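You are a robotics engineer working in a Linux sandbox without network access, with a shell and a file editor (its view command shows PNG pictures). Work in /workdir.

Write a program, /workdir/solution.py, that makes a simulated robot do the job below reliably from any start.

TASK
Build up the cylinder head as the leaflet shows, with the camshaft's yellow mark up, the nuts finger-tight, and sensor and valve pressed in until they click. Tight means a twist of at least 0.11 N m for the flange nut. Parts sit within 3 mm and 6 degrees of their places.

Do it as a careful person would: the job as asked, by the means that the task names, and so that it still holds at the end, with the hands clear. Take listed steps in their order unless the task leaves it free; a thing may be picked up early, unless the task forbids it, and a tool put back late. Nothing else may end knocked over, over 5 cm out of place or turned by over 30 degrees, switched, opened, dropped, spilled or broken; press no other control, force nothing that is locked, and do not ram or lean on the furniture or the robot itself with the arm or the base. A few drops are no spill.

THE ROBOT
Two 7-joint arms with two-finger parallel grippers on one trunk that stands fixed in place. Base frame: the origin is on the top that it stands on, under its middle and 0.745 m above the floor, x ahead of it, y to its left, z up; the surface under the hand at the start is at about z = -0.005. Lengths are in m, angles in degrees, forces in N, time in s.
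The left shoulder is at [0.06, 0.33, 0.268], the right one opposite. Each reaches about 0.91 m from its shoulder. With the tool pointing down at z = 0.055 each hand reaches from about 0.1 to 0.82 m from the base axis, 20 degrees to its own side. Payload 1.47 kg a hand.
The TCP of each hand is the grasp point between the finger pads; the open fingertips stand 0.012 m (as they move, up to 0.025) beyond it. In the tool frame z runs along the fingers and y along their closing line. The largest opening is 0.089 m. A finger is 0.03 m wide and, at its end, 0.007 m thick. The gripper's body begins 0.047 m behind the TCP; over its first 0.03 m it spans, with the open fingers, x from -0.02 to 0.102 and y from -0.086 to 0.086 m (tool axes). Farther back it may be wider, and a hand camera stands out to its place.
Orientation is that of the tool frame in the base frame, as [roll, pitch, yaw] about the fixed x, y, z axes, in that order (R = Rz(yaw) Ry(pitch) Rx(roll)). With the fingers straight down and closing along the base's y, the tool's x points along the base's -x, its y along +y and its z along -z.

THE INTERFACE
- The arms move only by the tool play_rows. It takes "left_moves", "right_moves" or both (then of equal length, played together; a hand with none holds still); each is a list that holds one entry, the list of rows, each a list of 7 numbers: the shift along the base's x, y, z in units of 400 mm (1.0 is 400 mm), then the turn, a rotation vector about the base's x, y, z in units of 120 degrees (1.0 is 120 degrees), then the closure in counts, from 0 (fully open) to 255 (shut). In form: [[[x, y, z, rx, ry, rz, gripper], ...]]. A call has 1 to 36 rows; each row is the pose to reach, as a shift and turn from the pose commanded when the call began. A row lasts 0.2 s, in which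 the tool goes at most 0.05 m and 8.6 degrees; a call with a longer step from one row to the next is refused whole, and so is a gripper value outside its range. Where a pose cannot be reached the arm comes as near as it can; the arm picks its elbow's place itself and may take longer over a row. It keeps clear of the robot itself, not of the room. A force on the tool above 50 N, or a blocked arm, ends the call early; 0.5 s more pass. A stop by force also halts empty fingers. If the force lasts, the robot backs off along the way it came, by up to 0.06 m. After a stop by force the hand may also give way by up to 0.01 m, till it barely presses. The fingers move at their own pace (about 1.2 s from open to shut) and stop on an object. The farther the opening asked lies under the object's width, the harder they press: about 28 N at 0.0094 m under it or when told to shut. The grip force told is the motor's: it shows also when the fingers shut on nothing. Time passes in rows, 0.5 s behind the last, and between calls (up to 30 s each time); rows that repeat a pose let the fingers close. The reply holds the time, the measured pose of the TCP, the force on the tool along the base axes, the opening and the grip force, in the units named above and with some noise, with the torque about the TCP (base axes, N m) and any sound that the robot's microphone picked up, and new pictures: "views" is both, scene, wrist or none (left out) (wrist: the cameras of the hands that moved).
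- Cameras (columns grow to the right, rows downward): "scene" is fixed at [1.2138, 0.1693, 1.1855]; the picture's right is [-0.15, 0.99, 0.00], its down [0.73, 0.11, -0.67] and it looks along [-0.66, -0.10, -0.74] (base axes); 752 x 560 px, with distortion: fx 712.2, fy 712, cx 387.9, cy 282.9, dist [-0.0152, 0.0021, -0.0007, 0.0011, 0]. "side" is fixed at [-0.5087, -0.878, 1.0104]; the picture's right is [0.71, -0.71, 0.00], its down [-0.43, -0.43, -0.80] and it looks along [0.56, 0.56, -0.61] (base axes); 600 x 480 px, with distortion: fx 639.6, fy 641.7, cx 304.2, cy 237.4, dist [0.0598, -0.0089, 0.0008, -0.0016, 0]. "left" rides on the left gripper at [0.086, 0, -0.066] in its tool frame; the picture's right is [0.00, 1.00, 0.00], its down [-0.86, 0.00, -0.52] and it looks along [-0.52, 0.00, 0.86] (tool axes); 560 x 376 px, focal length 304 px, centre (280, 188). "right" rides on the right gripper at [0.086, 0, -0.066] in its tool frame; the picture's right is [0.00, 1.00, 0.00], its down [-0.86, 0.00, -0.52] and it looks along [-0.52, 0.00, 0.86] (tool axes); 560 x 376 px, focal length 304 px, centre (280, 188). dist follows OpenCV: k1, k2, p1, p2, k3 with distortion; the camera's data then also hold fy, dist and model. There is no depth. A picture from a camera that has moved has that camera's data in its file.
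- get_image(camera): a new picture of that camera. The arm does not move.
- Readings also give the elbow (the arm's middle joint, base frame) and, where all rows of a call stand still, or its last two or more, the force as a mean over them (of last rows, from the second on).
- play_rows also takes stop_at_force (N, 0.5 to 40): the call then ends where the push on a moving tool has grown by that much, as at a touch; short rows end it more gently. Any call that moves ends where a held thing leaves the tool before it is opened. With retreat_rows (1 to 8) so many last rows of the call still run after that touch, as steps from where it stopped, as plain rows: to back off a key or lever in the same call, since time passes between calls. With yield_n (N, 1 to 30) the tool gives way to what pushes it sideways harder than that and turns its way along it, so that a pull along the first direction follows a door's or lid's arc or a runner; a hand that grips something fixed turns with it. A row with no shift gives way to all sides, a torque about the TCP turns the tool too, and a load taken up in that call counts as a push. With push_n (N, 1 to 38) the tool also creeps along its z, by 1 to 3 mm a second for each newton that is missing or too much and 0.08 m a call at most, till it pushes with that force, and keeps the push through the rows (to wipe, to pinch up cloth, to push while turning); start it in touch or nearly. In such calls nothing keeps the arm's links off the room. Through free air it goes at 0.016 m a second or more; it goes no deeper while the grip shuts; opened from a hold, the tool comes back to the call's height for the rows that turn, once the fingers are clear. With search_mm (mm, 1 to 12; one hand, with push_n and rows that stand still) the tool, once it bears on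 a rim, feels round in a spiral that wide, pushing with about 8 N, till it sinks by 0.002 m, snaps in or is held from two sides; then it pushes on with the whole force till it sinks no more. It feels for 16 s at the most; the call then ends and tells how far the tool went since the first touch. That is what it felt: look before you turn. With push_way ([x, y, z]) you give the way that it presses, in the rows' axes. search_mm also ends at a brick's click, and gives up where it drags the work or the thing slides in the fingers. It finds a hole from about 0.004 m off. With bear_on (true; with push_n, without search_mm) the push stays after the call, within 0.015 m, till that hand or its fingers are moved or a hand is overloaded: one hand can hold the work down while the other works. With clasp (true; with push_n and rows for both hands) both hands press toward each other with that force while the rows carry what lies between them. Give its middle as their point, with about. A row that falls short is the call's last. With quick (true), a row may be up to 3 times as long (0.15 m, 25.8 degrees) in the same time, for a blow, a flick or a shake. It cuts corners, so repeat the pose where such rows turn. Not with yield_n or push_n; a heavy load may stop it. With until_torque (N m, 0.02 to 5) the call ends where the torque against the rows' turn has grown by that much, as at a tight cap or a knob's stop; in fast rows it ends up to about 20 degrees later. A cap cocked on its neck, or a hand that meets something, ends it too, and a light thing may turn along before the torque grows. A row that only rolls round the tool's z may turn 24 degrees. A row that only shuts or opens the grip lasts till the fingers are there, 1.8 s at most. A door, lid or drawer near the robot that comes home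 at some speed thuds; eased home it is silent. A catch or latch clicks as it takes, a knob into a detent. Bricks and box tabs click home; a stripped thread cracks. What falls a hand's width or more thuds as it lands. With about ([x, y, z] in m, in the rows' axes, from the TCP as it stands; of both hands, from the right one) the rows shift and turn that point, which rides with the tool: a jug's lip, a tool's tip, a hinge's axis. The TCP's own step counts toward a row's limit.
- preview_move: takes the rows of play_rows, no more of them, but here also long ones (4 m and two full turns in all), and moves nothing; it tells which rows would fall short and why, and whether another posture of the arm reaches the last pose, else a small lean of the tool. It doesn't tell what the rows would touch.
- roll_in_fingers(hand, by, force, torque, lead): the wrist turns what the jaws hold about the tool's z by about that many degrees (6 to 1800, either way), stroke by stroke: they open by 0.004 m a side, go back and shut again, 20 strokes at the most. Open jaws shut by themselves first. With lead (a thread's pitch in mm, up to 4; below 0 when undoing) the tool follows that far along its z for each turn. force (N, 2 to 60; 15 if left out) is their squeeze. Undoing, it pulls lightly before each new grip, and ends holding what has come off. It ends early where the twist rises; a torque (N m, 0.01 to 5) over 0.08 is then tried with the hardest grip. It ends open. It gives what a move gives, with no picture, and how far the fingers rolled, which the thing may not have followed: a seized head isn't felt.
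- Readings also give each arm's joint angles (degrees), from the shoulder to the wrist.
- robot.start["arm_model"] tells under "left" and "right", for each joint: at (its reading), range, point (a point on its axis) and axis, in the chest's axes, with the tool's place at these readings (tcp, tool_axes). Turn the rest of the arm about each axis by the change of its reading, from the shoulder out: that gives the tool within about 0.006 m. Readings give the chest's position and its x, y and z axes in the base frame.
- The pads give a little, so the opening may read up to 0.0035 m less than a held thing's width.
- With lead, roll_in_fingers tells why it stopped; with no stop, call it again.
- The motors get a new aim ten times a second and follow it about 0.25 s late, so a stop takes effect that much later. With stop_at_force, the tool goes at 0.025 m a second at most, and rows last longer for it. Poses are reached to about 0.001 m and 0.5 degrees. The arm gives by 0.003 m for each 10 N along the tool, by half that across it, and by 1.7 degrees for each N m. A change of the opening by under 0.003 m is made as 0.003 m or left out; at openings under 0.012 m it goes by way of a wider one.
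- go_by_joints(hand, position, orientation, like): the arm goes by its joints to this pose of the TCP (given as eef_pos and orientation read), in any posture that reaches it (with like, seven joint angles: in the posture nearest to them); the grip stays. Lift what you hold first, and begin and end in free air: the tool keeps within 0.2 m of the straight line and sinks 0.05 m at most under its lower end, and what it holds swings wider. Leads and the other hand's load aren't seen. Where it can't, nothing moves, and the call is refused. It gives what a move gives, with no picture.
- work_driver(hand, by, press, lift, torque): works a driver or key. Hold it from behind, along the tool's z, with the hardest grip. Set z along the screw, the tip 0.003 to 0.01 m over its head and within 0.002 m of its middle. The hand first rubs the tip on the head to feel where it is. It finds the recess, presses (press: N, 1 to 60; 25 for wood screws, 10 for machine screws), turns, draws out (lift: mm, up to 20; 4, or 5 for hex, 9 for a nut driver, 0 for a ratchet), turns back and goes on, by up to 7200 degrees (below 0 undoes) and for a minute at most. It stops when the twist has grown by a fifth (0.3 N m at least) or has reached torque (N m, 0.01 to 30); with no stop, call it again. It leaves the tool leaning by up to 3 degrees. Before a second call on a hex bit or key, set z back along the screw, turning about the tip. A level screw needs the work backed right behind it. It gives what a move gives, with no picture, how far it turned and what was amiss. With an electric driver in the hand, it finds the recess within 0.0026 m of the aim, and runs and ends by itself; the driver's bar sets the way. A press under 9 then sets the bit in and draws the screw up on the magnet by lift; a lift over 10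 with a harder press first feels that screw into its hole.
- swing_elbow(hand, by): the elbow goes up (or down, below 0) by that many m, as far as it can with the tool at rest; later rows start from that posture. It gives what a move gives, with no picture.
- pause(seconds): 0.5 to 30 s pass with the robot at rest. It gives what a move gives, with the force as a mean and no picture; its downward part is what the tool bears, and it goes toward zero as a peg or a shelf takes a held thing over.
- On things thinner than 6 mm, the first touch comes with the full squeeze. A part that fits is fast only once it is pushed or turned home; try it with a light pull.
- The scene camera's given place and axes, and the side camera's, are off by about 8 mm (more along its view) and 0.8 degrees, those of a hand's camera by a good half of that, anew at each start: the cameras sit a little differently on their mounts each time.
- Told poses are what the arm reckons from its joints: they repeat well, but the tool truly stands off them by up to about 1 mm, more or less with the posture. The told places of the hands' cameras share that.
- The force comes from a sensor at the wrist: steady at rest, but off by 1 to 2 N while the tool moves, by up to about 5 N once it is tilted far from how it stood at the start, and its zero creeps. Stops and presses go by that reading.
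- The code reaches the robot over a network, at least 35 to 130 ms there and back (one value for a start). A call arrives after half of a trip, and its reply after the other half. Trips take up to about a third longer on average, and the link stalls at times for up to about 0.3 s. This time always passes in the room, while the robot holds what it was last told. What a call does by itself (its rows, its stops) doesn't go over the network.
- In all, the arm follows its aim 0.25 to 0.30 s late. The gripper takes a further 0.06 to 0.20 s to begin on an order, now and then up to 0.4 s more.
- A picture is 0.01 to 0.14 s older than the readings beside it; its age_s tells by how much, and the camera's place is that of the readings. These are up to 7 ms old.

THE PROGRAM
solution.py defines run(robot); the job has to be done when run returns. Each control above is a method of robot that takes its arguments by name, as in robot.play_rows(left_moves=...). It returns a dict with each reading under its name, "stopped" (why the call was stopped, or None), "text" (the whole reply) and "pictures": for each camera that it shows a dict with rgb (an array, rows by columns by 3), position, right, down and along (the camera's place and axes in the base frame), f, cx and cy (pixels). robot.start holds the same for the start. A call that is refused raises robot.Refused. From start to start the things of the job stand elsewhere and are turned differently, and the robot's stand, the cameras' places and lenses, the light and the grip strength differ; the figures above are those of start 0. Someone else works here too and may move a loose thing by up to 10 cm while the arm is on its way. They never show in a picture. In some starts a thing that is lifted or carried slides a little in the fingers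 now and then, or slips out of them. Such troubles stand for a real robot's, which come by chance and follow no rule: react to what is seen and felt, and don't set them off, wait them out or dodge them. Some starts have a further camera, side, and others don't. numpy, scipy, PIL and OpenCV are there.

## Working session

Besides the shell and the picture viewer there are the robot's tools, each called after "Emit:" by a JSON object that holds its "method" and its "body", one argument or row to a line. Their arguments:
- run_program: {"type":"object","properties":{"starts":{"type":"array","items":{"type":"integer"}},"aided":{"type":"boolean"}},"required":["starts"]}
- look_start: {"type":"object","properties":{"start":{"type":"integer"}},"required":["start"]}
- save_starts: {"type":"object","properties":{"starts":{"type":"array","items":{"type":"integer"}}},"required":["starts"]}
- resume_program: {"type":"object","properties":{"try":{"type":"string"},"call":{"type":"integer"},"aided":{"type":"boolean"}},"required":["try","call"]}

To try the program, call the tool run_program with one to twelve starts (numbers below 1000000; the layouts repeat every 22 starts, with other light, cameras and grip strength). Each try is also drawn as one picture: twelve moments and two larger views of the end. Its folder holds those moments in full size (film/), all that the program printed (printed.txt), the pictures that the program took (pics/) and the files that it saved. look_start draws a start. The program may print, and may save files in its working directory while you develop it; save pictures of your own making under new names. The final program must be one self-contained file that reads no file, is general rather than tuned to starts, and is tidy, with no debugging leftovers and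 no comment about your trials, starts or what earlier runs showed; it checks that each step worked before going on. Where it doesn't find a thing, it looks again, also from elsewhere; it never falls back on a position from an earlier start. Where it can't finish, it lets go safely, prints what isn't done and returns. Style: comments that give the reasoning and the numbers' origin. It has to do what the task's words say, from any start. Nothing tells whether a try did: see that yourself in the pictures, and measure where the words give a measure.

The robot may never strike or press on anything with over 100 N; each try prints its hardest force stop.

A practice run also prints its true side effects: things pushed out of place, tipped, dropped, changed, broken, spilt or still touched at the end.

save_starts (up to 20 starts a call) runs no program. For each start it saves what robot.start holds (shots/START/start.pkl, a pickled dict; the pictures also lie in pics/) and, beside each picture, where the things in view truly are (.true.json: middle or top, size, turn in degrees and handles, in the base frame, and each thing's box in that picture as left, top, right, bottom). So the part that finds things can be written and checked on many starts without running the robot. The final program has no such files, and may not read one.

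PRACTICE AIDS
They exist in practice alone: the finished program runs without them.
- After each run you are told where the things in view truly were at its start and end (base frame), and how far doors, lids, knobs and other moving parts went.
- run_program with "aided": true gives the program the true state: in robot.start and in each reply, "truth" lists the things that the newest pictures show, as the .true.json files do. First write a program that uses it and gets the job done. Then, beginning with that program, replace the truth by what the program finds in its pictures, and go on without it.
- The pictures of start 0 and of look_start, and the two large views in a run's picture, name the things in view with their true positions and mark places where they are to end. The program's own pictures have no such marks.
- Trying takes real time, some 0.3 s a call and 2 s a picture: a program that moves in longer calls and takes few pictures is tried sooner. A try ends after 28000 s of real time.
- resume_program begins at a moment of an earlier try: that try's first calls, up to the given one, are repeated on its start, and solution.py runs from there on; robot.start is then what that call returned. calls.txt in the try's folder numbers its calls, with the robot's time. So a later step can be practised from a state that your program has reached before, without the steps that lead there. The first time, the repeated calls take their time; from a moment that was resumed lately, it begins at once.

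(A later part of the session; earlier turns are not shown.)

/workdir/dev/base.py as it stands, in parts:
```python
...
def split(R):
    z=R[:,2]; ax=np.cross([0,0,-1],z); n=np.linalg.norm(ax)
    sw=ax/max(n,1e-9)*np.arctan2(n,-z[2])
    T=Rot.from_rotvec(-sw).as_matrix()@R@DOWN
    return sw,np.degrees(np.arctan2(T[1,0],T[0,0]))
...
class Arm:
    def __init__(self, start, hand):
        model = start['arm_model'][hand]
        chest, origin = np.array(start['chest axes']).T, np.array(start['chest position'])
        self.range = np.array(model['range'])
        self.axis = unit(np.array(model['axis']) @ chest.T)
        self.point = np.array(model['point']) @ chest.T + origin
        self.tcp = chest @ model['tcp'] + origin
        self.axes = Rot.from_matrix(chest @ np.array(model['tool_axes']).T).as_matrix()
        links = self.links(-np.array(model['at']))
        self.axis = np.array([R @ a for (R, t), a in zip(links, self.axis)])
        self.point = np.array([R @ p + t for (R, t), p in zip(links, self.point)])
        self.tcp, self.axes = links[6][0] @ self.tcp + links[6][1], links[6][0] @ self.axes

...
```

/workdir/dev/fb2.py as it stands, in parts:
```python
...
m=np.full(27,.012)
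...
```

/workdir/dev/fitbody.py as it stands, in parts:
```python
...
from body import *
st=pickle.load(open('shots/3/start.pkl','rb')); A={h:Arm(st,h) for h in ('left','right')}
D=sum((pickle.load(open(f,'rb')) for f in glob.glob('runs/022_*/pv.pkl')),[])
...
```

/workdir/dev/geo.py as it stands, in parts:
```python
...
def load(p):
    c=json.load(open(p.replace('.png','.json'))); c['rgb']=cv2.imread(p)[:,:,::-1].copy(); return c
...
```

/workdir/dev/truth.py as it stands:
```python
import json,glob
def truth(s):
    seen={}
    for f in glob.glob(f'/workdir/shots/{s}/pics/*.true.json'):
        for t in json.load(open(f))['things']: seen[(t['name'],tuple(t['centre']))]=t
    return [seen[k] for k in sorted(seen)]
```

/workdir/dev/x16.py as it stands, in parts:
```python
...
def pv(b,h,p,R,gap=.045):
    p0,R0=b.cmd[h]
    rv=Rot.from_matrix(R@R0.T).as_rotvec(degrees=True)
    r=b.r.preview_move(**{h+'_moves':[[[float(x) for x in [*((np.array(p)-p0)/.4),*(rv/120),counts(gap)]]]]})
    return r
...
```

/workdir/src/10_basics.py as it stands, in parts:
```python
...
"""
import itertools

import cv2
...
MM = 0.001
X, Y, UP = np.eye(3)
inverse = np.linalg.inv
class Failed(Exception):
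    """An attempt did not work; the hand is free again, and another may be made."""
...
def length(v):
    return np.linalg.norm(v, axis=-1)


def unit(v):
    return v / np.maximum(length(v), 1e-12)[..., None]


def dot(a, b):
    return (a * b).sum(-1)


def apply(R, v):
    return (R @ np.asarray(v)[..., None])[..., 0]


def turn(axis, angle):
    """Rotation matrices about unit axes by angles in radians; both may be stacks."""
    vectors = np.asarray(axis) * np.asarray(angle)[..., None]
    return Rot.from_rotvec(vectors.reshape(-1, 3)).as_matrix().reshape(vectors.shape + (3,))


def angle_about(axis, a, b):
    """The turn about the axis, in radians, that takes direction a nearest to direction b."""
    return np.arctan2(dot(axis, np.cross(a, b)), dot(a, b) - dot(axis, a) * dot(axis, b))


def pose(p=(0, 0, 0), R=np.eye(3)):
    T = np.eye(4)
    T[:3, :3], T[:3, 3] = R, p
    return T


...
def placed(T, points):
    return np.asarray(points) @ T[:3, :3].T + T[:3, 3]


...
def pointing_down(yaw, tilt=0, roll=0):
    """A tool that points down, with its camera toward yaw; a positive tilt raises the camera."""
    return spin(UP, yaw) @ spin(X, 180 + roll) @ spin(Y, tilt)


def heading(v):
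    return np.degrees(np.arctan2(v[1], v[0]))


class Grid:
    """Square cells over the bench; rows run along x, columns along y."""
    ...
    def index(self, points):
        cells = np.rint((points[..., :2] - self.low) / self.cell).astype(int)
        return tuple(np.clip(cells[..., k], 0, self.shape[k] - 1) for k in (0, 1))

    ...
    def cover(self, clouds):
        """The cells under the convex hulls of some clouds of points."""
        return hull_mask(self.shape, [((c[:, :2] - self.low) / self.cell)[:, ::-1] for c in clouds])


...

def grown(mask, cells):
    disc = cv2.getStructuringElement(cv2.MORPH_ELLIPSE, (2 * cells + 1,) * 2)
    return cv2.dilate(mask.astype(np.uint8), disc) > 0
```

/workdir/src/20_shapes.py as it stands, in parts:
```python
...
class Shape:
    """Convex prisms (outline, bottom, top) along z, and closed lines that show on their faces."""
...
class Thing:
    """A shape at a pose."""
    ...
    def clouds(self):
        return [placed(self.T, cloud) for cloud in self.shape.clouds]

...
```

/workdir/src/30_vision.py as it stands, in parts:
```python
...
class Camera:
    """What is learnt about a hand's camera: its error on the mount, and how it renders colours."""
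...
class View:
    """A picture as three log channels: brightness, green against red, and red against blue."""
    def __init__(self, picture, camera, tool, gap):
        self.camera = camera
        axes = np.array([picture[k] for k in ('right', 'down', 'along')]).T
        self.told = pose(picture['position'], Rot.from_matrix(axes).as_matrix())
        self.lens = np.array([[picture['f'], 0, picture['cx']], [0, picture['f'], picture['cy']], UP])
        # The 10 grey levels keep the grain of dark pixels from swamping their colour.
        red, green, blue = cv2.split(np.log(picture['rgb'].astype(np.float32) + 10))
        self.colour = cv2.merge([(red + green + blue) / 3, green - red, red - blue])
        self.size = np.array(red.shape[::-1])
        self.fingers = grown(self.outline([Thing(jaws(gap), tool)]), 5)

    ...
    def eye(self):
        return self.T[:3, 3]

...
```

View /workdir/start0/pics/000_scene.png

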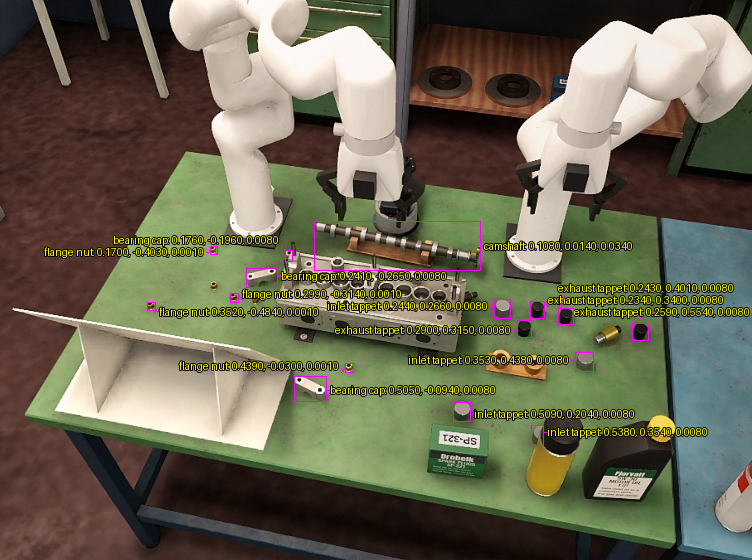

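```bash
cd /workdir; cat dev/x14.py; ls v | head -50; ls shots | head -30; ls shots/0 shots/0/pics
```

```text
def go2(b,h,p,R):
    if h not in ARM: ARM[h]=Arm(b.r.start,h)
    q=ARM[h].postures(np.array(p,float),R)
    a=az(h,p)*(1 if h=='right' else -1)
    cost=abs(q[:,0]-a)+abs(q[:,2])+0.3*abs(q[:,4])+3*np.maximum(0,20-abs(q[:,5]))+3*np.maximum(0,q[:,3]-165)+3*np.maximum(0,abs(q[:,6])-150)
    like=q[cost.argmin()]
    b.last=b.r.go_by_joints(hand=h,position=[float(x) for x in p],orientation=[float(x) for x in Rot.from_matrix(R).as_euler('xyz',degrees=True)],like=[float(x) for x in like])
    b.cmd[h]=(np.array(p,float),R)
    d=np.abs(like-b.last[h+'_joint angles']).max()
    if d>12: print('posture',h,np.round(p,2),like.round(),b.last[h+'_joint angles'])
def run(robot):
    b=Bot(robot)
    for h,s in (('left',1),('right',-1)):
        b.move(h,[*b.cmd[h][0][:2],.40],g=255)
        go2(b,h,[.16,.61*s,.42],tool(180+70*s))
    n=0
    for h,s in (('left',1),('right',-1)):
        for x,y,dpsi,tilt in ((.08,.64,0,31),(.34,.56,0,31),(.58,.56,0,31),(.62,.33,0,31),(.38,.33,0,31),(.58,.10,0,31),(.40,.12,90,10),(.30,.10,-110,0),(.24,.08,0,31),(.12,.06,0,20)):
            c=np.array([x,y*s,.46])
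            R=tool(az(h,c)+180+dpsi*s,tilt)
            try: go2(b,h,c-R@CAM_AT,R)
            except Exception as e: print(h,x,y,repr(e)[:200]); continue
            b.move(h,views='wrist'); b.keep(h,f'v{n:02d}'); n+=1
        try: go2(b,h,[.36,.33*s,.42],tool(180)); go2(b,h,[.16,.61*s,.42],tool(180+70*s))
        except Exception as e: print(h,'park',repr(e)[:200])
F.pkl
a.png
b.png
c.png
m.png
m2.png
m_scene0.jpg
m_scene1.jpg
m_scene2.jpg
m_scene3.jpg
m_side0.jpg
m_side1.jpg
o00.png
o01.png
o02.png
o03.png
o04.png
o05.png
o06.png
o07.png
o08.png
o09.png
o10.png
o11.png
o12.png
o13.png
o14.png
o15.png
o16.png
o17.png
o18.png
o19.png
o20.png
o21.png
0
1
10
1000
11
12
123456
13
14
15
16
17
18
19
2
20
21
22
23
3
4
44
45
5
6
7
8
9
shots/0:
pics
start.pkl

shots/0/pics:
000_left.json
000_left.png
000_left.true.json
000_right.json
000_right.png
000_right.true.json
000_scene.json
000_scene.png
000_scene.true.json
000_side.json
000_side.png
000_side.true.json
```

```bash
cd /workdir; cat dev/mont.py; python dev/mont.py v/m.png 2 0.6 n v/o03.png v/o06.png v/o12.png v/o14.png; python -c "
import cv2; print(cv2.imread('v/o03.png').shape, cv2.imread('v/m.png').shape)"
```

```text
import sys,cv2,numpy as np,os
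def mont(files,out,cols=3,scale=1.0,rot=False,label=True):
    ims=[]
    for f in files:
        i=cv2.imread(f)
        if rot: i=i[::-1,::-1].copy()
        if scale!=1: i=cv2.resize(i,None,fx=scale,fy=scale,interpolation=cv2.INTER_CUBIC if scale>1 else cv2.INTER_AREA)
        if label: cv2.putText(i,os.path.basename(f)[:-4],(3,14),0,0.5,(0,255,255),1)
        ims.append(i)
    h=max(i.shape[0] for i in ims);w=max(i.shape[1] for i in ims)
    rows=-(-len(ims)//cols)
    M=np.zeros((rows*h,cols*w,3),np.uint8)
    for k,i in enumerate(ims): M[k//cols*h:k//cols*h+i.shape[0],k%cols*w:k%cols*w+i.shape[1]]=i
    cv2.imwrite(out,M)
if __name__=='__main__':
    a=sys.argv
    mont(a[5:],a[1],int(a[2]),float(a[3]),a[4]=='r')
(475, 725, 3) (570, 870, 3)
```

View /workdir/v/m.png

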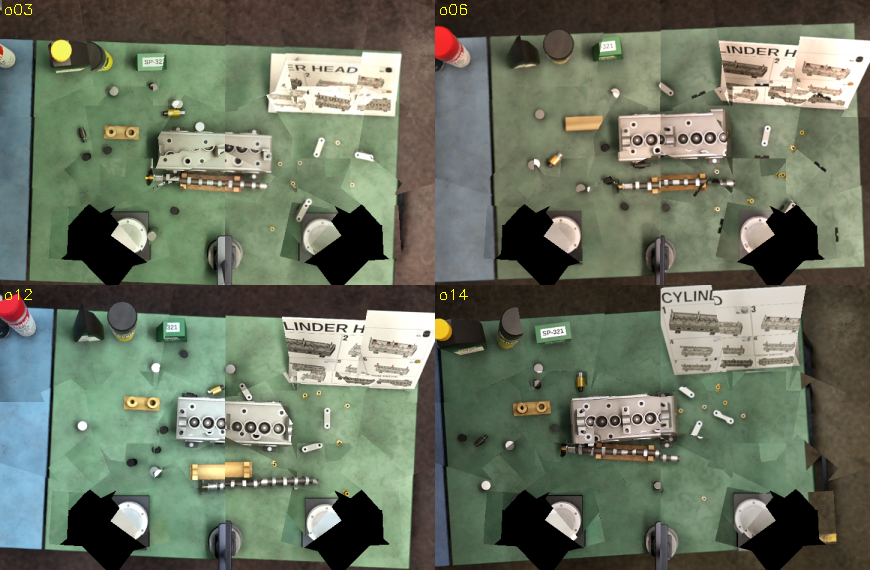

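```bash
cd /workdir; python - <<'E'
import pickle,numpy as np,glob
for s in list(range(24))+[44,45,1000,123456]:
    st=pickle.load(open(f'shots/{s}/start.pkl','rb'))
    print(s,np.round(st['left_eef_pos'],2),np.round(st['left_orientation']),np.round(st['right_eef_pos'],2),np.round(st['right_orientation']),np.round(st['left_joint angles']).astype(int),np.round(st['right_joint angles']).astype(int))
print([k for k in st])
E
grep -h -o "stopped[^']*" runs/0{08,10,13,15,17,18}*/printed.txt | sed 's/row [0-9]* of [0-9]*/row N/' | sort | uniq -c | sort -rn | cut -c1-330 | head -20; ls runs/018_start0 runs/018_start0/pics | head -30; cat runs/018_start0/pics/$(ls runs/018_start0/pics | grep json | head -1)
```

```text
0 [0.33 0.32 0.39] [180.   0. 180.] [0.39 0.01 0.39] [-180.    0.  180.] [  68  -54  -33  120  -27  107 -141] [  40    1    6   90    0   89 -134]
1 [0.38 0.11 0.37] [180.   0. 180.] [ 0.43 -0.33  0.36] [-180.    0. -180.] [  48  -18  -11  111   -3   87 -142] [  64  -33  -46  115  -23   90 -157]
2 [0.35 0.3  0.39] [ 180.    0. -180.] [ 0.32 -0.05  0.4 ] [-180.    0. -180.] [  67  -47  -34  118  -25  102 -143] [  42  -17    4  106    1   91 -134]
3 [0.32 0.23 0.4 ] [-180.    0.  180.] [ 0.38 -0.1   0.39] [-180.    0.  180.] [  63  -42  -24  119  -16  100 -138] [  44  -15   -6  105   -2   90 -142]
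4 [0.36 0.29 0.36] [ 180.    0. -180.] [0.46 0.01 0.32] [-180.    0. -180.] [  46  -40  -26  126  -16   91 -154] [  30    9   11   92   -2   80 -139]
5 [0.33 0.32 0.4 ] [ 180.   -0. -180.] [ 0.39 -0.05  0.33] [-180.    0.  180.] [  52  -46  -28  120  -20  102 -152] [  37   -9    3  109    0   80 -140]
6 [ 0.32 -0.03  0.38] [180.  -0. 180.] [ 0.33 -0.32  0.41] [-180.    0.  180.] [  44   -6   10   98    1   87 -126] [  61  -49  -30  117  -23  106 -147]
7 [0.36 0.15 0.35] [180.   0. 180.] [ 0.37 -0.14  0.4 ] [180.   0. 180.] [  56  -26  -19  120   -8   84 -141] [  61  -22  -22  108   -8   93 -139]
8 [0.35 0.18 0.36] [-180.    0. -180.] [ 0.38 -0.08  0.37] [-180.    0.  180.] [  50  -30  -16  122   -8   87 -143] [  43  -14   -5  107   -1   86 -142]
9 [0.36 0.14 0.38] [-180.    0.  180.] [ 0.35 -0.18  0.42] [-180.    0.  180.] [  53  -24  -16  115   -6   88 -142] [  67  -32  -26  110  -13   98 -137]
10 [0.43 0.45 0.36] [-180.    0. -180.] [0.46 0.01 0.37] [-180.    0. -180.] [-56 -20  31 112  10  85 153] [  33   11    9   80   -2   88 -138]
11 [0.38 0.11 0.38] [-180.   -0.  180.] [ 0.35 -0.17  0.37] [180.   0. 180.] [  51  -18  -13  110   -4   88 -141] [  61  -31  -23  119  -12   90 -139]
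12 [0.38 0.09 0.35] [-180.    0.  180.] [ 0.34 -0.2   0.38] [180.   0. 180.] [  46  -15   -8  113   -2   82 -141] [  60  -36  -23  120  -13   94 -139]
13 [0.49 0.08 0.41] [180.   0. 180.] [ 0.43 -0.33  0.36] [-180.    0.  180.] [  13    7   20   78   -2   95 -148] [  66  -34  -47  114  -24   90 -156]
14 [0.32 0.23 0.38] [-180.    0. -180.] [ 0.38 -0.07  0.4 ] [-180.    0. -180.] [  57  -42  -22  125  -14   95 -140] [  36  -11    2   99    0   91 -142]
15 [0.38 0.09 0.4 ] [180.   0. 180.] [ 0.34 -0.31  0.38] [180.   0. 180.] [  49  -14  -10  104   -2   90 -141] [  61  -48  -32  122  -24  100 -146]
16 [0.41 0.22 0.32] [180.   0. 180.] [ 0.38 -0.09  0.38] [-180.    0.  180.] [  31  -23  -11  123   -4   80 -158] [  44  -14   -5  105   -1   88 -142]
17 [0.34 0.2  0.38] [180.   0. 180.] [ 0.37 -0.14  0.39] [ 180.    0. -180.] [  66  -37  -26  120  -15   94 -136] [  58  -23  -20  112   -8   90 -140]
18 [0.36 0.15 0.39] [ 180.    0. -180.] [ 0.38 -0.1   0.4 ] [-180.    0.  180.] [  54  -24  -17  113   -7   90 -142] [  50  -15  -11  104   -3   91 -141]
19 [ 0.46 -0.02  0.33] [-180.    0. -180.] [ 0.39 -0.41  0.41] [180.   0. 180.] [  34   11    8   88   -2   82 -138] [-54 -29  28 110  13  96 151]
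20 [0.4  0.45 0.33] [-180.    0.  180.] [0.39 0.03 0.4 ] [180.   0. 180.] [-54 -26  28 122  12  81 149] [  43    4    4   84    0   92 -133]
21 [0.41 0.38 0.38] [180.   0. 180.] [ 0.46 -0.    0.36] [ 180.    0. -180.] [-56 -30  34 114  16  92 154] [  28    8   12   86   -2   86 -140]
22 [0.3  0.25 0.39] [ 180.   -0. -180.] [ 0.32 -0.03  0.4 ] [ 180.    0. -180.] [  64  -48  -24  123  -18  101 -136] [  44  -15    4  105    1   90 -132]
23 [0.37 0.12 0.35] [ 180.    0. -180.] [ 0.43 -0.33  0.35] [-180.    0. -180.] [  49  -20  -12  116   -4   84 -142] [  64  -33  -46  115  -23   90 -157]
44 [0.32 0.33 0.39] [ 180.    0. -180.] [0.39 0.02 0.41] [180.   0. 180.] [  69  -57  -33  122  -29  108 -140] [  42    3    4   84    0   93 -133]
45 [0.37 0.12 0.33] [ 180.    0. -180.] [ 0.43 -0.33  0.33] [ 180.    0. -180.] [  53  -20  -16  121   -6   79 -141] [-60 -32  45 120  22  84 158]
1000 [0.38 0.46 0.34] [ 180.    0. -180.] [0.32 0.03 0.37] [ 180.    0. -180.] [-52 -29  22 123  11  84 147] [  50   -6    4   99    0   86 -126]
123456 [0.4  0.23 0.41] [180.   0. 180.] [ 0.46 -0.04  0.36] [-180.    0.  180.] [  92  -41  -46  106  -29  104 -133] [  29    4    7   91    0   85 -143]
['stopped', 'text', 'time', 'left_eef_pos', 'left_orientation', 'left_ft_force', 'left_torque', 'left_finger_gap', 'left_grip_force', 'left_joint angles', 'left_elbow', 'right_eef_pos', 'right_orientation', 'right_ft_force', 'right_torque', 'right_finger_gap', 'right_grip_force', 'right_joint angles', 'right_elbow', 'chest position', 'chest axes', 'pictures', 'arm_model']
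      7 stopped stopped in row 2 (left hand): it sank and bears again, or is held from two sides; the commanded pose is now the measured one
      7 stopped in row 2 (left hand): it sank and bears again, or is held from two sides; the commanded pose is now the measured one
      2 stopped: the twist at the wrist rose to the torque asked for
      2 stopped stopped in row 6 (right hand): the force on the tool changed by as much as was asked; the commanded pose now lies on the row
      2 stopped in row 6 (right hand): the force on the tool changed by as much as was asked; the commanded pose now lies on the row
      1 stopped stopped in row 6 (left hand): the held thing left the tool; the commanded pose is now the measured one
      1 stopped stopped in row 5 (left hand): the held thing left the tool; the commanded pose is now the measured one
      1 stopped stopped in row 20 (left hand): the force on the tool passed its limit at 50 N (the readings are from after the stop); the commanded pose is now the measured one
      1 stopped stopped in row 12 (left hand): the force on the tool changed by as much as was asked; the commanded pose now lies on the row
      1 stopped stopped in row 11 (left hand): the force on the tool changed by as much as was asked; the commanded pose now lies on the row
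      1 stopped stopped in row 10 (left hand): the force on the tool changed by as much as was asked; the commanded pose now lies on the row
      1 stopped stopped in row 1 (left hand): the force on the tool changed by as much as was asked; the commanded pose now lies on the row
      1 stopped in row 6 (left hand): the held thing left the tool; the commanded pose is now the measured one
      1 stopped in row 20 (left hand): the force on the tool passed its limit at 50 N (the readings are from after the stop); the commanded pose is now the measured one
      1 stopped in row 12 (left hand): the force on the tool changed by as much as was asked; the commanded pose now lies on the row
      1 stopped in row 11 (left hand): the force on the tool changed by as much as was asked; the commanded pose now lies on the row
      1 stopped in row 10 (left hand): the force on the tool changed by as much as was asked; the commanded pose now lies on the row
      1 stopped in row 1 (left hand): the force on the tool changed by as much as was asked; the commanded pose now lies on the row
runs/018_start0:
calls.txt
film
film.png
pics
printed.txt
s_above.json
s_above.png
s_done.json
s_done.png
s_held.json
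s_held.png
s_in.json
s_in.png
s_let.json
s_let.png
s_mid.json
s_mid.png
s_over.json
s_over.png
s_pressed.json
s_pressed.png
s_top.json
s_top.png
solution.py
v_scene.png

runs/018_start0/pics:
257_left.json
257_left.png
{"position": [0.2799, 0.4833, 0.1738], "right": [-0.7776, -0.6288, -0.0035], "down": [-0.6101, 0.7559, -0.2376], "along": [0.1521, -0.1826, -0.9714], "f": 304.3, "cx": 280.0, "cy": 188.0, "age_s": 0.024}
```

```bash
cd /workdir; cat > src/25_hand.py <<'E'
# ---------------------------------------------------------------------------- the robot's body

FULL_GAP = 0.0887
CAMERA_AT, CAMERA_LOOKS = np.array([0.086, 0, -0.066]), np.array([-0.52, 0, 0.86])


def fingertip(gap):
    """How far the fingertips stand beyond the TCP: each finger swings on a 55 mm link."""
    return np.sqrt(0.055**2 - (gap / 2 - 0.009)**2) - 0.030


def jaws(gap):
    """Both fingers with their linkage, in the tool's frame."""
    inner, tip = gap / 2 / MM, fingertip(gap) / MM
    # Half the width, then from and to beyond the pad's face, then from and to behind the tip.
    blocks = ((15.5, 0, 7, 0, 9), (15.5, 0, 13, 9, 39), (10, 2, 22, 39, 50), (10, 0, 33, 50, 66),
              (8, 0, 41, 66, 76), (8, 0, 46, 76, 100))
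    return Shape([(box(half, (far - near) / 2, 0, side * (inner + (far + near) / 2)),
                   tip - back, tip - front)
                  for half, near, far, front, back in blocks for side in (1, -1)])


# The gripper's body in two steps, the box on its back, the camera, its strut, and the flange.
PALM = Shape([(box(21, 45), -77, -47), (box(37, 50), -150, -77), (box(13, 18, -43), -120, -82),
              (box(15, 15, 95), -100, -64), (box(29, 15, 66), -130, -85), (box(40, 40), -180, -150)])


@functools.lru_cache(None)
def skin(gap, spacing):
    """Points on the hand's blocks, about so far apart near the tips and twice that elsewhere."""
    points = []
    for block in jaws(gap).clouds + PALM.clouds:
        low, high = block.min(0), block.max(0)
        counts = np.ceil((high - low) / spacing / (1 if high[2] > 0 else 2)).astype(int)
        steps = np.indices(counts + 1).reshape(3, -1).T
        points.append(low + (high - low) * steps[(steps % counts == 0).any(1)] / counts)
    return np.concatenate(points)


def beads(capsules):
    """Capsules (from, to, radius) in mm, as the centres and radii of four balls each, in m."""
    return (np.concatenate([np.linspace(a, b, 4) for a, b, _ in capsules]) * MM,
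            np.repeat([radius for *_, radius in capsules], 4) * MM)


class Arm:
    """An arm's kinematics, from the joint axes that the robot reports. Postures are in degrees."""

    # For each link, capsules round the right arm as it points straight up, from its shoulder.
    LINKS = (
        [((0, 0, 0), (0, 20, 0), 50)],
        [((0, 68, 0), (0, 68, 90), 46), ((0, 68, 90), (0, 0, 150), 42)],
        [((0, 0, 150), (0, 0, 230), 45), ((0, 0, 230), (52, 0, 293), 45)],
        [((52, -65, 293), (-10, -65, 345), 44), ((-10, -65, 345), (-25, 0, 410), 40)],
        [((-25, 0, 410), (-25, 0, 490), 42), ((-25, 0, 490), (-25, -60, 560), 26),
         ((-25, -60, 560), (-25, -55, 636), 32)],
        [((-25, -20, 636), (-101, 0, 636), 42), ((-101, 0, 636), (-101, 0, 720), 42)])
    # The same for the hand, in the tool's frame.
    HAND = (((0, 0, -95), (0, 0, -160), 45), ((0, -45, -45), (0, 45, -45), 25),
            ((30, 0, -110), (92, 0, -82), 22), ((0, -30, 5), (0, 30, 5), 0))

    def __init__(self, start, side):
        model = start['arm_model'][side]
        chest = frame(start['chest position'], start['chest axes'])
        self.range = np.array(model['range'])
        self.axis, self.point = unit(model['axis'] @ chest[:3, :3].T), placed(chest, model['point'])
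        # All is referred to the posture in which every joint reads zero.
        links = self.links(-np.array(model['at']))
        self.axis = apply(links[:, :3, :3], self.axis)
        self.point = apply(links[:, :3, :3], self.point) + links[:, :3, 3]
        self.upright = links[6] @ chest @ frame(model['tcp'], model['tool_axes'])
        self.shoulder, self.outward = self.point[1], np.sign(self.point[1, 1])
        centres, radii = zip(*map(beads, self.LINKS))
        self.centres = [self.shoulder + c * [1, -self.outward, 1] for c in centres]
        self.centres.append(placed(self.upright, beads(self.HAND)[0]))
        self.radii = np.concatenate([*radii, beads(self.HAND)[1]])
        self.link = np.repeat(range(7), [len(c) for c in self.centres])

    def links(self, postures):
        """How each link has moved from the zero posture, for one posture or a stack."""
        moved = [np.eye(4)]
        for axis, point, angles in zip(self.axis, self.point, np.radians(postures).T):
            R = turn(axis, angles)
            moved.append(moved[-1] @ pose(point - R @ point, R))
        return np.array(moved[1:])

    def tool(self, postures):
        return self.links(postures)[6] @ self.upright

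    def balls(self, postures):
        return np.concatenate(list(map(placed, self.links(postures), self.centres)), -2)

    def postures(self, T):
        """Postures that reach a tool pose: for each angle of the last joint, in closed form."""
        a, shoulder, elbow, wrist = self.axis, *self.point[1::2]
        last = T @ inverse(self.upright)
        q7 = np.radians(np.arange(-168, 169, 3.0))
        R6 = last[:3, :3] @ turn(a[6], -q7)
        reach = placed(last, self.point[6]) + R6 @ (wrist - self.point[6]) - shoulder
        # The distance from shoulder to wrist sets the elbow.
        upper, fore = length(elbow - shoulder), length(wrist - elbow)
        bend = (upper**2 + fore**2 - dot(reach, reach)) / (2 * upper * fore)
        q4 = angle_about(a[3], wrist - elbow, shoulder - elbow) - np.arccos(bend.clip(-1, 1))
        q4 = (q4 + np.pi / 2) % (2 * np.pi) - np.pi / 2
        R4 = turn(a[3], q4)
        bent, aim = unit(elbow - shoulder + R4 @ (wrist - elbow)), unit(reach)
        normal = unit(np.cross(bent, aim))
        aimed = turn(normal, angle_about(normal, bent, aim))
        # The arm then swivels about that line until the fifth and sixth axes are square.
        a5, a6 = apply(aimed, R4 @ a[4]), R6 @ a[5]
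        fixed = dot(aim, a5) * dot(aim, a6)
        c, s = dot(a5, a6) - fixed, dot(np.cross(aim, a5), a6)
        square = -fixed / np.maximum(np.hypot(c, s), 1e-9)
        found = []
        for branch, side in itertools.product((1, -1), repeat=2):
            R3 = turn(aim, np.arctan2(s, c) + branch * np.arccos(square.clip(-1, 1))) @ aimed
            R56, a2 = (R3 @ R4).swapaxes(1, 2) @ R6, side * unit(np.cross(a[0], R3 @ a[2]))
            found.append(np.c_[
                angle_about(a[0], a[1], a2), angle_about(a2, a[2], R3 @ a[2]),
                -angle_about(a[2], a[1], apply(R3.swapaxes(1, 2), a2)), q4,
                angle_about(a[4], a[5], R56 @ a[5]), -angle_about(a[5], a[4], a[4] @ R56), q7,
            ][(abs(bend) < 1) & (abs(square) < 1)])
        q = np.degrees(np.concatenate(found))
        return q[((q > self.range[:, 0] + 3) & (q < self.range[:, 1] - 3)).all(1)]

    def strain(self, postures, T):
        """How awkward postures are: best is the arm facing its work, elbow up, far from its stops."""
        q1, _, q3, q4, q5, q6, q7 = postures.T
        facing = -self.outward * heading(T[:3, 3] - self.shoulder)
        return (abs(q1 - facing) + abs(q3) + 0.3 * abs(q5)
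                + 3 * np.maximum([20 - abs(q6), 35 - q4, q4 - 165, abs(q7) - 150], 0).sum(0))


E
python - <<'E'
import re
p='/workdir/src/10_basics.py'; s=open(p).read()
s=s.replace("import itertools\n","import functools\nimport itertools\n")
s=s.replace('''    T = np.eye(4)
    T[:3, :3], T[:3, 3] = R, p
    return T
''','''    T = np.zeros(np.shape(R)[:-2] + (4, 4))
    T[..., :3, :3], T[..., :3, 3], T[..., 3, 3] = R, p, 1
    return T


def frame(origin, axes):
    """A pose from three axes that are told with few digits."""
    return pose(origin, Rot.from_matrix(np.transpose(axes)).as_matrix())


def raised(T, height):
    return pose(height * UP) @ T
''')
s=s.replace('''    return np.asarray(points) @ T[:3, :3].T + T[:3, 3]
''','''    """Points of a frame in the frame around it; for a stack of poses, one set of points each."""
    return points @ T[..., :3, :3].swapaxes(-1, -2) + (T[:3, 3] if T.ndim == 2 else T[:, None, :3, 3])
''')
open(p,'w').write(s)
p='/workdir/src/30_vision.py'; s=open(p).read()
s=s.replace('''        axes = np.array([picture[k] for k in ('right', 'down', 'along')]).T
        self.told = pose(picture['position'], Rot.from_matrix(axes).as_matrix())
''','''        self.told = frame(picture['position'], [picture[k] for k in ('right', 'down', 'along')])
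''')
open(p,'w').write(s)
E
cat > /tmp/a.py <<'E'
exec(open('dev/lib.py').read())
st=pickle.load(open('shots/0/start.pkl','rb'))
for h in ('left','right'):
    A=Arm(st,h); q=np.array(st[h+'_joint angles']); print(A.tool(q)[:3,3],st[h+'_eef_pos'],A.balls(q).shape,A.radii.shape)
    T=pose((.4,.1,.1))@pointing_down(30,20); t=time.time(); Q=A.postures(T); print(time.time()-t,Q.shape,abs(A.tool(Q)-T).max(),Q[A.strain(Q,T).argmin()],A.balls(Q).shape)
PV=pickle.load(open('dev/pv.pkl','rb')); print(type(PV),len(PV),PV[0])
E
python /tmp/a.py; cat dev/fb2.py | head -40
```

```text
[0.3321 0.3226 0.3945] [0.3321, 0.3226, 0.3948] (64, 3) (64,)
0.0019197463989257812 (146, 7) 0.00010040761196108972 [ 47.2373  21.9183   2.8552 114.3528 149.549  -44.3166 -78.    ] (146, 64, 3)
[0.3918 0.0116 0.3859] [0.3919, 0.0114, 0.3864] (64, 3) (64,)
0.0014426708221435547 (125, 7) 5.275358814910147e-05 [ 50.9583  15.8009   1.269  126.3715 -22.4729  20.6372  42.    ] (125, 64, 3)
<class 'list'> 3600 ('left', array([0.2415, 0.2574, 0.025 ]), array([[-0.7404, -0.2056,  0.64  ],
       [-0.3162,  0.9467, -0.0618],
       [-0.5932, -0.2481, -0.7659]]), 'left hand would fall short: row 1 (row 1: joint 4 at its end (1 is at the shoulder); short by 0.087 m and 47.0 degrees; no clear posture reaches the last pose from here; it does with the tool turned by [-6.0, 28.0, -7.0] degrees about the base axes)', [31.9, -30.2, 1.4, 133.1, 0.7, 77.4, 32.9], [-66.9, -31.5, -2.2, 114.0, -1.2, 97.4, 1.2])
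import pickle,numpy as np
np.set_printoptions(precision=4,suppress=True,linewidth=150)
F,Y=pickle.load(open('v/F.pkl','rb')); Y=np.array(Y); print(len(Y),Y.mean())
HF=np.array([np.r_[f[0][:3].min(0),f[0][3 if f[2]=='left' else 4],f[0][4 if f[2]=='left' else 3]] for f in F])
idx=np.cumsum([0]+[len(f[1]) for f in F])[:-1]; AF=np.concatenate([f[1] for f in F])
def score(m): return np.minimum((HF-m[:21]).min(1),np.maximum.reduceat((AF-m[21:]).min(1),idx))
def loss(m): return np.log1p(np.exp(np.clip(-score(m)*(2*Y-1)/.002,-30,6))).mean()
for t in (0,.005,.01,.015,.02,.025,.03):
    s=score(np.full(27,t))>0; print(t,'false ok',(s&~Y).sum(),'missed',(~s&Y).sum())
m=np.full(27,.012)
for step in (.008,.008,.004,.004,.002,.002):
    for k in range(27):
        c=[m+np.eye(27)[k]*d*step for d in (0,-1,1)]; m=min(c,key=loss)
print(m[:21].reshape(3,7),m[21:]); s=score(m)>0; print('false ok',(s&~Y).sum(),'missed',(~s&Y).sum())
for d in (.003,.006,.01): s=score(m)>d; print(d,'false ok',(s&~Y).sum(),'missed',(~s&Y).sum())
```

```bash
cd /workdir; python - <<'E'
p='/workdir/src/25_hand.py'; s=open(p).read()
a=s.index('def beads'); b=s.index('class Arm')
s=s[:a]+'''def beads(capsules):
    """Capsules (from, to, radius) in mm, as the centres and radii of balls 30 mm apart, in m."""
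    balls = np.concatenate([np.linspace((*a, radius), (*b, radius), 2 + int(math.dist(a, b) / 30))
                            for a, b, radius in capsules]) * MM
    return balls[:, :3], balls[:, 3]


# The arms' columns, and the camera post that leans back between them.
TRUNK = beads([((60, 330, 0), (60, 330, 268), 46), ((60, -330, 0), (60, -330, 268), 46),
               ((0, 0, 100), (-200, 0, 900), 18)])


'''+s[b:]
open(p,'w').write(s)
p='/workdir/src/10_basics.py'; s=open(p).read()
s=s.replace("import itertools\n","import itertools\nimport math\n")
s=s.replace('''def grown(mask, cells):
    disc = cv2.getStructuringElement(cv2.MORPH_ELLIPSE, (2 * cells + 1,) * 2)
    return cv2.dilate(mask.astype(np.uint8), disc) > 0
''','''def disc(cells):
    return np.uint8(np.hypot(*np.mgrid[-cells:cells + 1, -cells:cells + 1]) <= cells + 0.3)


def grown(mask, cells):
    return cv2.dilate(mask.astype(np.uint8), disc(cells)) > 0


BENCH = Grid()


class Room:
    """Whatever stands on the bench, as a map of heights: all is solid below its top."""

    REACHES = np.array([0, 1, 2, 4, 6, 9, 13, 18, 24, 31, 39])

    def __init__(self, heights, things=()):
        heights = heights.copy()
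        for cloud in (cloud for thing in things for cloud in thing.clouds()):
            np.maximum(heights, cloud[:, 2].max(), heights, where=BENCH.cover([cloud]))
        # Layer k holds the highest point within REACHES[k] cells.
        self.layers = np.dstack(list(itertools.accumulate(
            map(disc, np.diff(self.REACHES)), cv2.dilate, initial=heights)))
        self.aside = np.float32(np.r_[0, self.REACHES[:-1] + 1] * BENCH.cell)

    def clearance(self, points):
        """The distance of points from the nearest solid; at most 80 mm is told."""
        above = np.maximum(np.float32(points[..., 2:]) - self.layers[BENCH.index(points)], 0)
        return np.sqrt((above**2 + self.aside**2).min(-1, initial=0.08**2))
''')
open(p,'w').write(s)
E
cat > src/50_move.py <<'E'
# ---------------------------------------------------------------------------- moving a hand

class Hand:
    """One arm with its gripper and camera. The load is what it holds, placed in the tool's frame."""

    def __init__(self, robot, side):
        self.robot, self.side, self.reply = robot, side, robot.start
        self.arm, self.camera = Arm(robot.start, side), Camera()
        self.opening, self.load, self.other = self.gap, None, None
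        # Only one arm works at a time; the other one reckons with this posture.
        self.resting = self.joints

    def reading(self, name):
        return np.array(self.reply[f'{self.side}_{name}'])

    @property
    def T(self):
        return pose(self.reading('eef_pos'),
                    Rot.from_euler('xyz', self.reading('orientation'), degrees=True).as_matrix())

    @property
    def gap(self):
        return float(self.reading('finger_gap'))

    @property
    def joints(self):
        return self.reading('joint angles')

    @property
    def held(self):
        return Thing(self.load.shape, self.T @ self.load.T)

    def call(self, control, **arguments):
        """Runs a control and returns why it stopped, if it did."""
        self.reply = getattr(self.robot, control)(**arguments)
        stopped = self.reply['stopped'] or ''
        if self.load and ('left the tool' in stopped or self.gap < 0.005):
            self.load = None
            raise Failed('the part slipped out of the fingers')
        return stopped

    def rows(self, T, step):
        """A straight move. It starts from the measured pose, so it mends what the last one missed."""
        here = self.T
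        shift, swing = (T - here)[:3, 3], Rot.from_matrix((T @ inverse(here))[:3, :3]).as_rotvec(True)
        count = int(min(max(length(shift) / step, length(swing) / 7) + 1, 36))
        return {f'{self.side}_moves': [[
            np.r_[share * shift / 0.4, share * swing / 120, 255 * max(1 - self.opening / FULL_GAP, 0)]
            .tolist() for share in np.arange(1, count + 1) / count]]}

    def feel(self, T, step=0.005, **how):
        """Moves in a way that is meant to meet something; returns why it stopped, if it did."""
        return self.call('play_rows', **self.rows(T, step), **how)

    def move(self, T, step=0.03):
        if length((T - self.T)[:3, 3]) > 0.02:
            short = re.findall(r'short by ([.\d]+) m and ([.\d]+)',
                               self.robot.preview_move(**self.rows(T, step))['text'])
            if (np.float64(short).reshape(-1, 2) > (0.003, 2)).any():
                raise Failed('the arm cannot go straight there')
        if self.feel(T, step):
            raise Failed('the hand met something')

    def open(self, gap):
        self.load, self.opening = None, gap
        self.feel(self.T)

    def look(self):
        # A row that stands still lets the arm settle first: pictures are older than readings.
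        self.feel(self.T, views='wrist')
        return View(self.reply['pictures'][self.side], self.camera, self.T, self.gap)

    def clearance(self, tools, room):
        points = skin(round(self.gap, 2), 0.012)
        if self.load:
            points = np.r_[points, placed(self.load.T, self.load.shape.corners[::3])]
        return room.clearance(placed(tools, points)).min(-1)

    def arm_is_clear(self, postures, room):
        """The controller keeps about 28 mm between the robot's own parts, as they are modelled."""
        arm, other = self.arm, self.other
        balls, outer = arm.balls(postures), arm.link > 2
        clear = (room.clearance(balls) > arm.radii + 0.012)[:, arm.link < 6].all(1)
        for own, centres, radii in ((outer, *TRUNK),
                                    (outer, other.arm.balls(other.resting), other.arm.radii),
                                    (arm.link > 4, balls[:, None, arm.link < 2], arm.radii[arm.link < 2])):
            gaps = length(balls[:, own, None] - centres) - radii - arm.radii[own, None]
            clear &= gaps.min((1, 2)) > 0.028
        return clear

    def posture(self, T, room, near=None):
        """The easiest posture for a pose, and its strain; None if none is clear."""
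        postures = self.arm.postures(T)
        cost = self.arm.strain(postures, T) if near is None else length(postures - near)
        order = cost.argsort()
        for batch in np.split(order, range(8, len(order), 40)) if len(order) else ():
            clear = batch[self.arm_is_clear(postures[batch], room)]
            if len(clear):
                return postures[clear[0]], cost[clear[0]]
        return None

    def free_air(self, T, room):
        """The pose, raised until hand and load have 25 mm of room."""
        while self.clearance(T, room) < 0.025:
            T = raised(T, 0.02)
        return T

    def travel(self, T, room, near=None):
        """Goes straight up into free air, across by the joints, and straight down to a pose."""
        above = self.free_air(T, room)
        there = self.posture(T, room, near)
        there = there and self.posture(above, room, there[0])
        if not there:
            raise Failed('the place is out of reach')
        if self.clearance(self.T, room) < 0.02:
            self.move(self.free_air(self.T, room))
        self.swing(there[0], room)
        self.move(T)

    def swing(self, goal, room):
        """Takes the shortest clear chain of joint moves through postures high over the bench."""
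        ends = [self.joints, goal]
        stations = [self.posture(raised(self.arm.tool(end), height), room, end)
                    for end in ends for height in (0.06, 0.13, 0.22, 0.32)]
        stations += [self.posture(self.outstretched(yaw, 0.36), room) for yaw in range(-120, 121, 30)]
        postures = np.array(ends + [station[0] for station in stations if station])
        # Each stop on the way costs as much as 25 degrees of travel.
        cost = length((postures[:, None] - postures) * [1, 2, 1, 1, 0.5, 0.5, 0.2]) + 25
        here = 0
        while here != 1:
            following = dijkstra(cost, indices=1, return_predecessors=True)[1]
            if following[here] < 0:
                raise Failed('there is no clear way')
            a = here
            while a != 1 and self.way_is_clear(postures[a], postures[following[a]], room):
                a = following[a]
            if a == 1 and self.go_by_joints(postures[following[here]]):
                here = following[here]
            else:
                a = here if a == 1 else a
                cost[a, following[a]] = cost[following[a], a] = np.inf

    def outstretched(self, yaw, radius):
        """A pose high over the bench, in the direction yaw from the shoulder."""
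        place = self.arm.shoulder + turn(UP, np.radians(yaw)) @ [radius, 0, 0.15]
        return pose(place) @ pointing_down(yaw)

    def way_is_clear(self, start, goal, room):
        postures = np.linspace(start, goal, 3 + int(abs(goal - start).max() / 2))
        tools = self.arm.tool(postures)
        return (self.clearance(tools, room).min() > 0.015
                and self.arm_is_clear(postures[1:-1], room).all())

    def go_by_joints(self, posture):
        T = self.arm.tool(posture)
        try:
            if self.call('go_by_joints', hand=self.side, position=T[:3, 3].tolist(),
                         orientation=Rot.from_matrix(T[:3, :3]).as_euler('xyz', True).tolist(),
                         like=posture.tolist()):
                raise Failed('the hand met something')
        except self.robot.Refused:
            return False
        return True


E
sed -i 's/^import math$/import math\nimport re/' src/10_basics.py
cat > /tmp/a.py <<'E'
exec(open('dev/lib.py').read())
st=pickle.load(open('shots/3/start.pkl','rb'))
class R: start=st
H={h:Hand(R,h) for h in('left','right')}; H['left'].other=H['right']; H['right'].other=H['left']
t=time.time(); room=Room(np.full(BENCH.shape,-1,np.float32)); print(time.time()-t)
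t=time.time(); Room(np.full(BENCH.shape,-1,np.float32),[Thing(HEAD,pose((.3,0,.1)))]*3); print(time.time()-t)
TRUNK=beads([((60, 330, 0), (60, 330, 268), 46), ((60, -330, 0), (60, -330, 268), 46)])
PV=pickle.load(open('dev/pv.pkl','rb')); C=np.zeros((2,2),int); t=time.time()
for h,p,Rm,txt,jl,jr in PV[::4]:
    H['left'].resting=np.array(jl);H['right'].resting=np.array(jr)
    ok='no clear posture' not in txt; me=H[h].posture(pose(p,Rm),room) is not None; C[int(ok),int(me)]+=1
print(C,time.time()-t)
print({re.sub(r'[-\d.]+','N',p[3]) for p in PV[::40]})
E
python /tmp/a.py; sed -n 1,30p dev/x16.py
```

```text
0.03993582725524902
0.06569290161132812
[[465  23]
 [ 21 391]] 7.198533296585083
{'right hand would fall short: row N (row N: joint N, N, N at its end (N is at the shoulder); short by N m and N degrees; no clear posture reaches the last pose from here; it does with the tool turned by [N, N, N] degrees about the base axes)', 'every row is in reach', 'right hand would fall short: row N (row N: joint N at its end (N is at the shoulder); short by N m and N degrees; no clear posture reaches the last pose from here)', "left hand would fall short: row N (row N: the arm would meet the robot's body; short by N m and N degrees; no clear posture reaches the last pose from here; it does with the tool turned by [N, N, N] degrees about the base axes)", 'right hand would fall short: row N (row N: joint N at its end (N is at the shoulder); short by N m and N degrees; no clear posture reaches the last pose from here; it does with the tool turned by [N, N, N] degrees about the base axes)', 'left hand would fall short: row N (row N: joint N, N at its end (N is at the shoulder); short by N m and N degrees; no clear posture reaches the last pose from here; it does with the tool turned by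 [N, N, N] degrees about the base axes)', "left hand would fall short: row N (row N: the arm would meet the robot's body; short by N m and N degrees; another posture of the arm reaches the last pose)", "left hand would fall short: row N (row N: the arm would meet the robot's body; short by N m and N degrees; no clear posture reaches the last pose from here)", 'left hand would fall short: row N (row N: joint N at its end (N is at the shoulder); short by N m and N degrees; no clear posture reaches the last pose from here)', "right hand would fall short: row N (row N: the arm would meet the robot's body; short by N m and N degrees; no clear posture reaches the last pose from here; it does with the tool turned by [N, N, N] degrees about the base axes)", 'left hand would fall short: row N (row N: joint N at its end (N is at the shoulder); short by N m and N degrees; no clear posture reaches the last pose from here; it does with the tool turned by [N, N, N] degrees about the base axes)', 'right hand would fall short: row N (row N: joint N, N at its end (N is at the shoulder); short by N m and N degrees; no clear posture reaches the last pose from here; it does with the tool turned by [N, N, N] degrees about the base axes)', 'right hand would fall short: row N (row N: joint N, N at its end (N is at the shoulder); short by N m and N degrees; no clear posture reaches the last pose from here)', 'right hand would fall short: row N (row N: joint N, N at its end (N is at the shoulder); short by N m and N degrees; another posture of the arm reaches the last pose)', "right hand would fall short: row N (row N: the arm would meet the robot's body; short by N m and N degrees; no clear posture reaches the last pose from here)", 'left hand would fall short: row N (row N: joint N, N at its end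 (N is at the shoulder); short by N m and N degrees; no clear posture reaches the last pose from here)', "right hand would fall short: row N (row N: the arm would meet the robot's body; short by N m and N degrees; another posture of the arm reaches the last pose)", 'right hand would fall short: row N (row N: joint N at its end (N is at the shoulder); short by N m and N degrees; another posture of the arm reaches the last pose)', 'left hand would fall short: row N (row N: joint N, N at its end (N is at the shoulder); short by N m and N degrees; another posture of the arm reaches the last pose)'}
def go2(b,h,p,R):
    if h not in ARM: ARM[h]=Arm(b.r.start,h)
    q=ARM[h].postures(np.array(p,float),R)
    a=az(h,p)*(1 if h=='right' else -1)
    cost=abs(q[:,0]-a)+abs(q[:,2])+0.3*abs(q[:,4])+3*np.maximum(0,20-abs(q[:,5]))+3*np.maximum(0,q[:,3]-165)+3*np.maximum(0,abs(q[:,6])-150)
    like=q[cost.argmin()]
    b.last=b.r.go_by_joints(hand=h,position=[float(x) for x in p],orientation=[float(x) for x in Rot.from_matrix(R).as_euler('xyz',degrees=True)],like=[float(x) for x in like])
    b.cmd[h]=(np.array(p,float),R)
def pv(b,h,p,R,gap=.045):
    p0,R0=b.cmd[h]
    rv=Rot.from_matrix(R@R0.T).as_rotvec(degrees=True)
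    r=b.r.preview_move(**{h+'_moves':[[[float(x) for x in [*((np.array(p)-p0)/.4),*(rv/120),counts(gap)]]]]})
    return r
def run(robot):
    b=Bot(robot); rng=np.random.default_rng(int(robot.start['pictures']['scene']['rgb'].sum())); out=[]
    for h,s in (('left',1),('right',-1)):
        b.move(h,[*b.cmd[h][0][:2],.40],g=125)
        go2(b,h,[.16,.61*s,.42],tool(180+70*s))
    for h,s in (('left',1),('right',-1)):
        go2(b,h,[.33,.15*s,.3],tool(180))
        for k in range(600):
            c=[(.06,.33*s),(.06,.33*s),(.06,-.33*s),(0,0)][k%4]
            r=rng.uniform(.075,.24); a=rng.uniform(-1.7,1.7)
            p=np.array([c[0]+r*np.cos(a),c[1]+r*np.sin(a),rng.choice([.025,.025,rng.uniform(.03,.2)])])
            while 1:
                R=tool(rng.uniform(0,360),rng.uniform(-50,65),rng.choice([0,0,rng.uniform(-25,25)]))
                if R[:2,2]@[np.cos(a),np.sin(a)]>(.15-r)*5-.1: break
            t=pv(b,h,p,R)['text']
            out.append((h,p,R,t,b.last['left_joint angles'],b.last['right_joint angles']))
        go2(b,h,[.16,.61*s,.42],tool(180+70*s))
```

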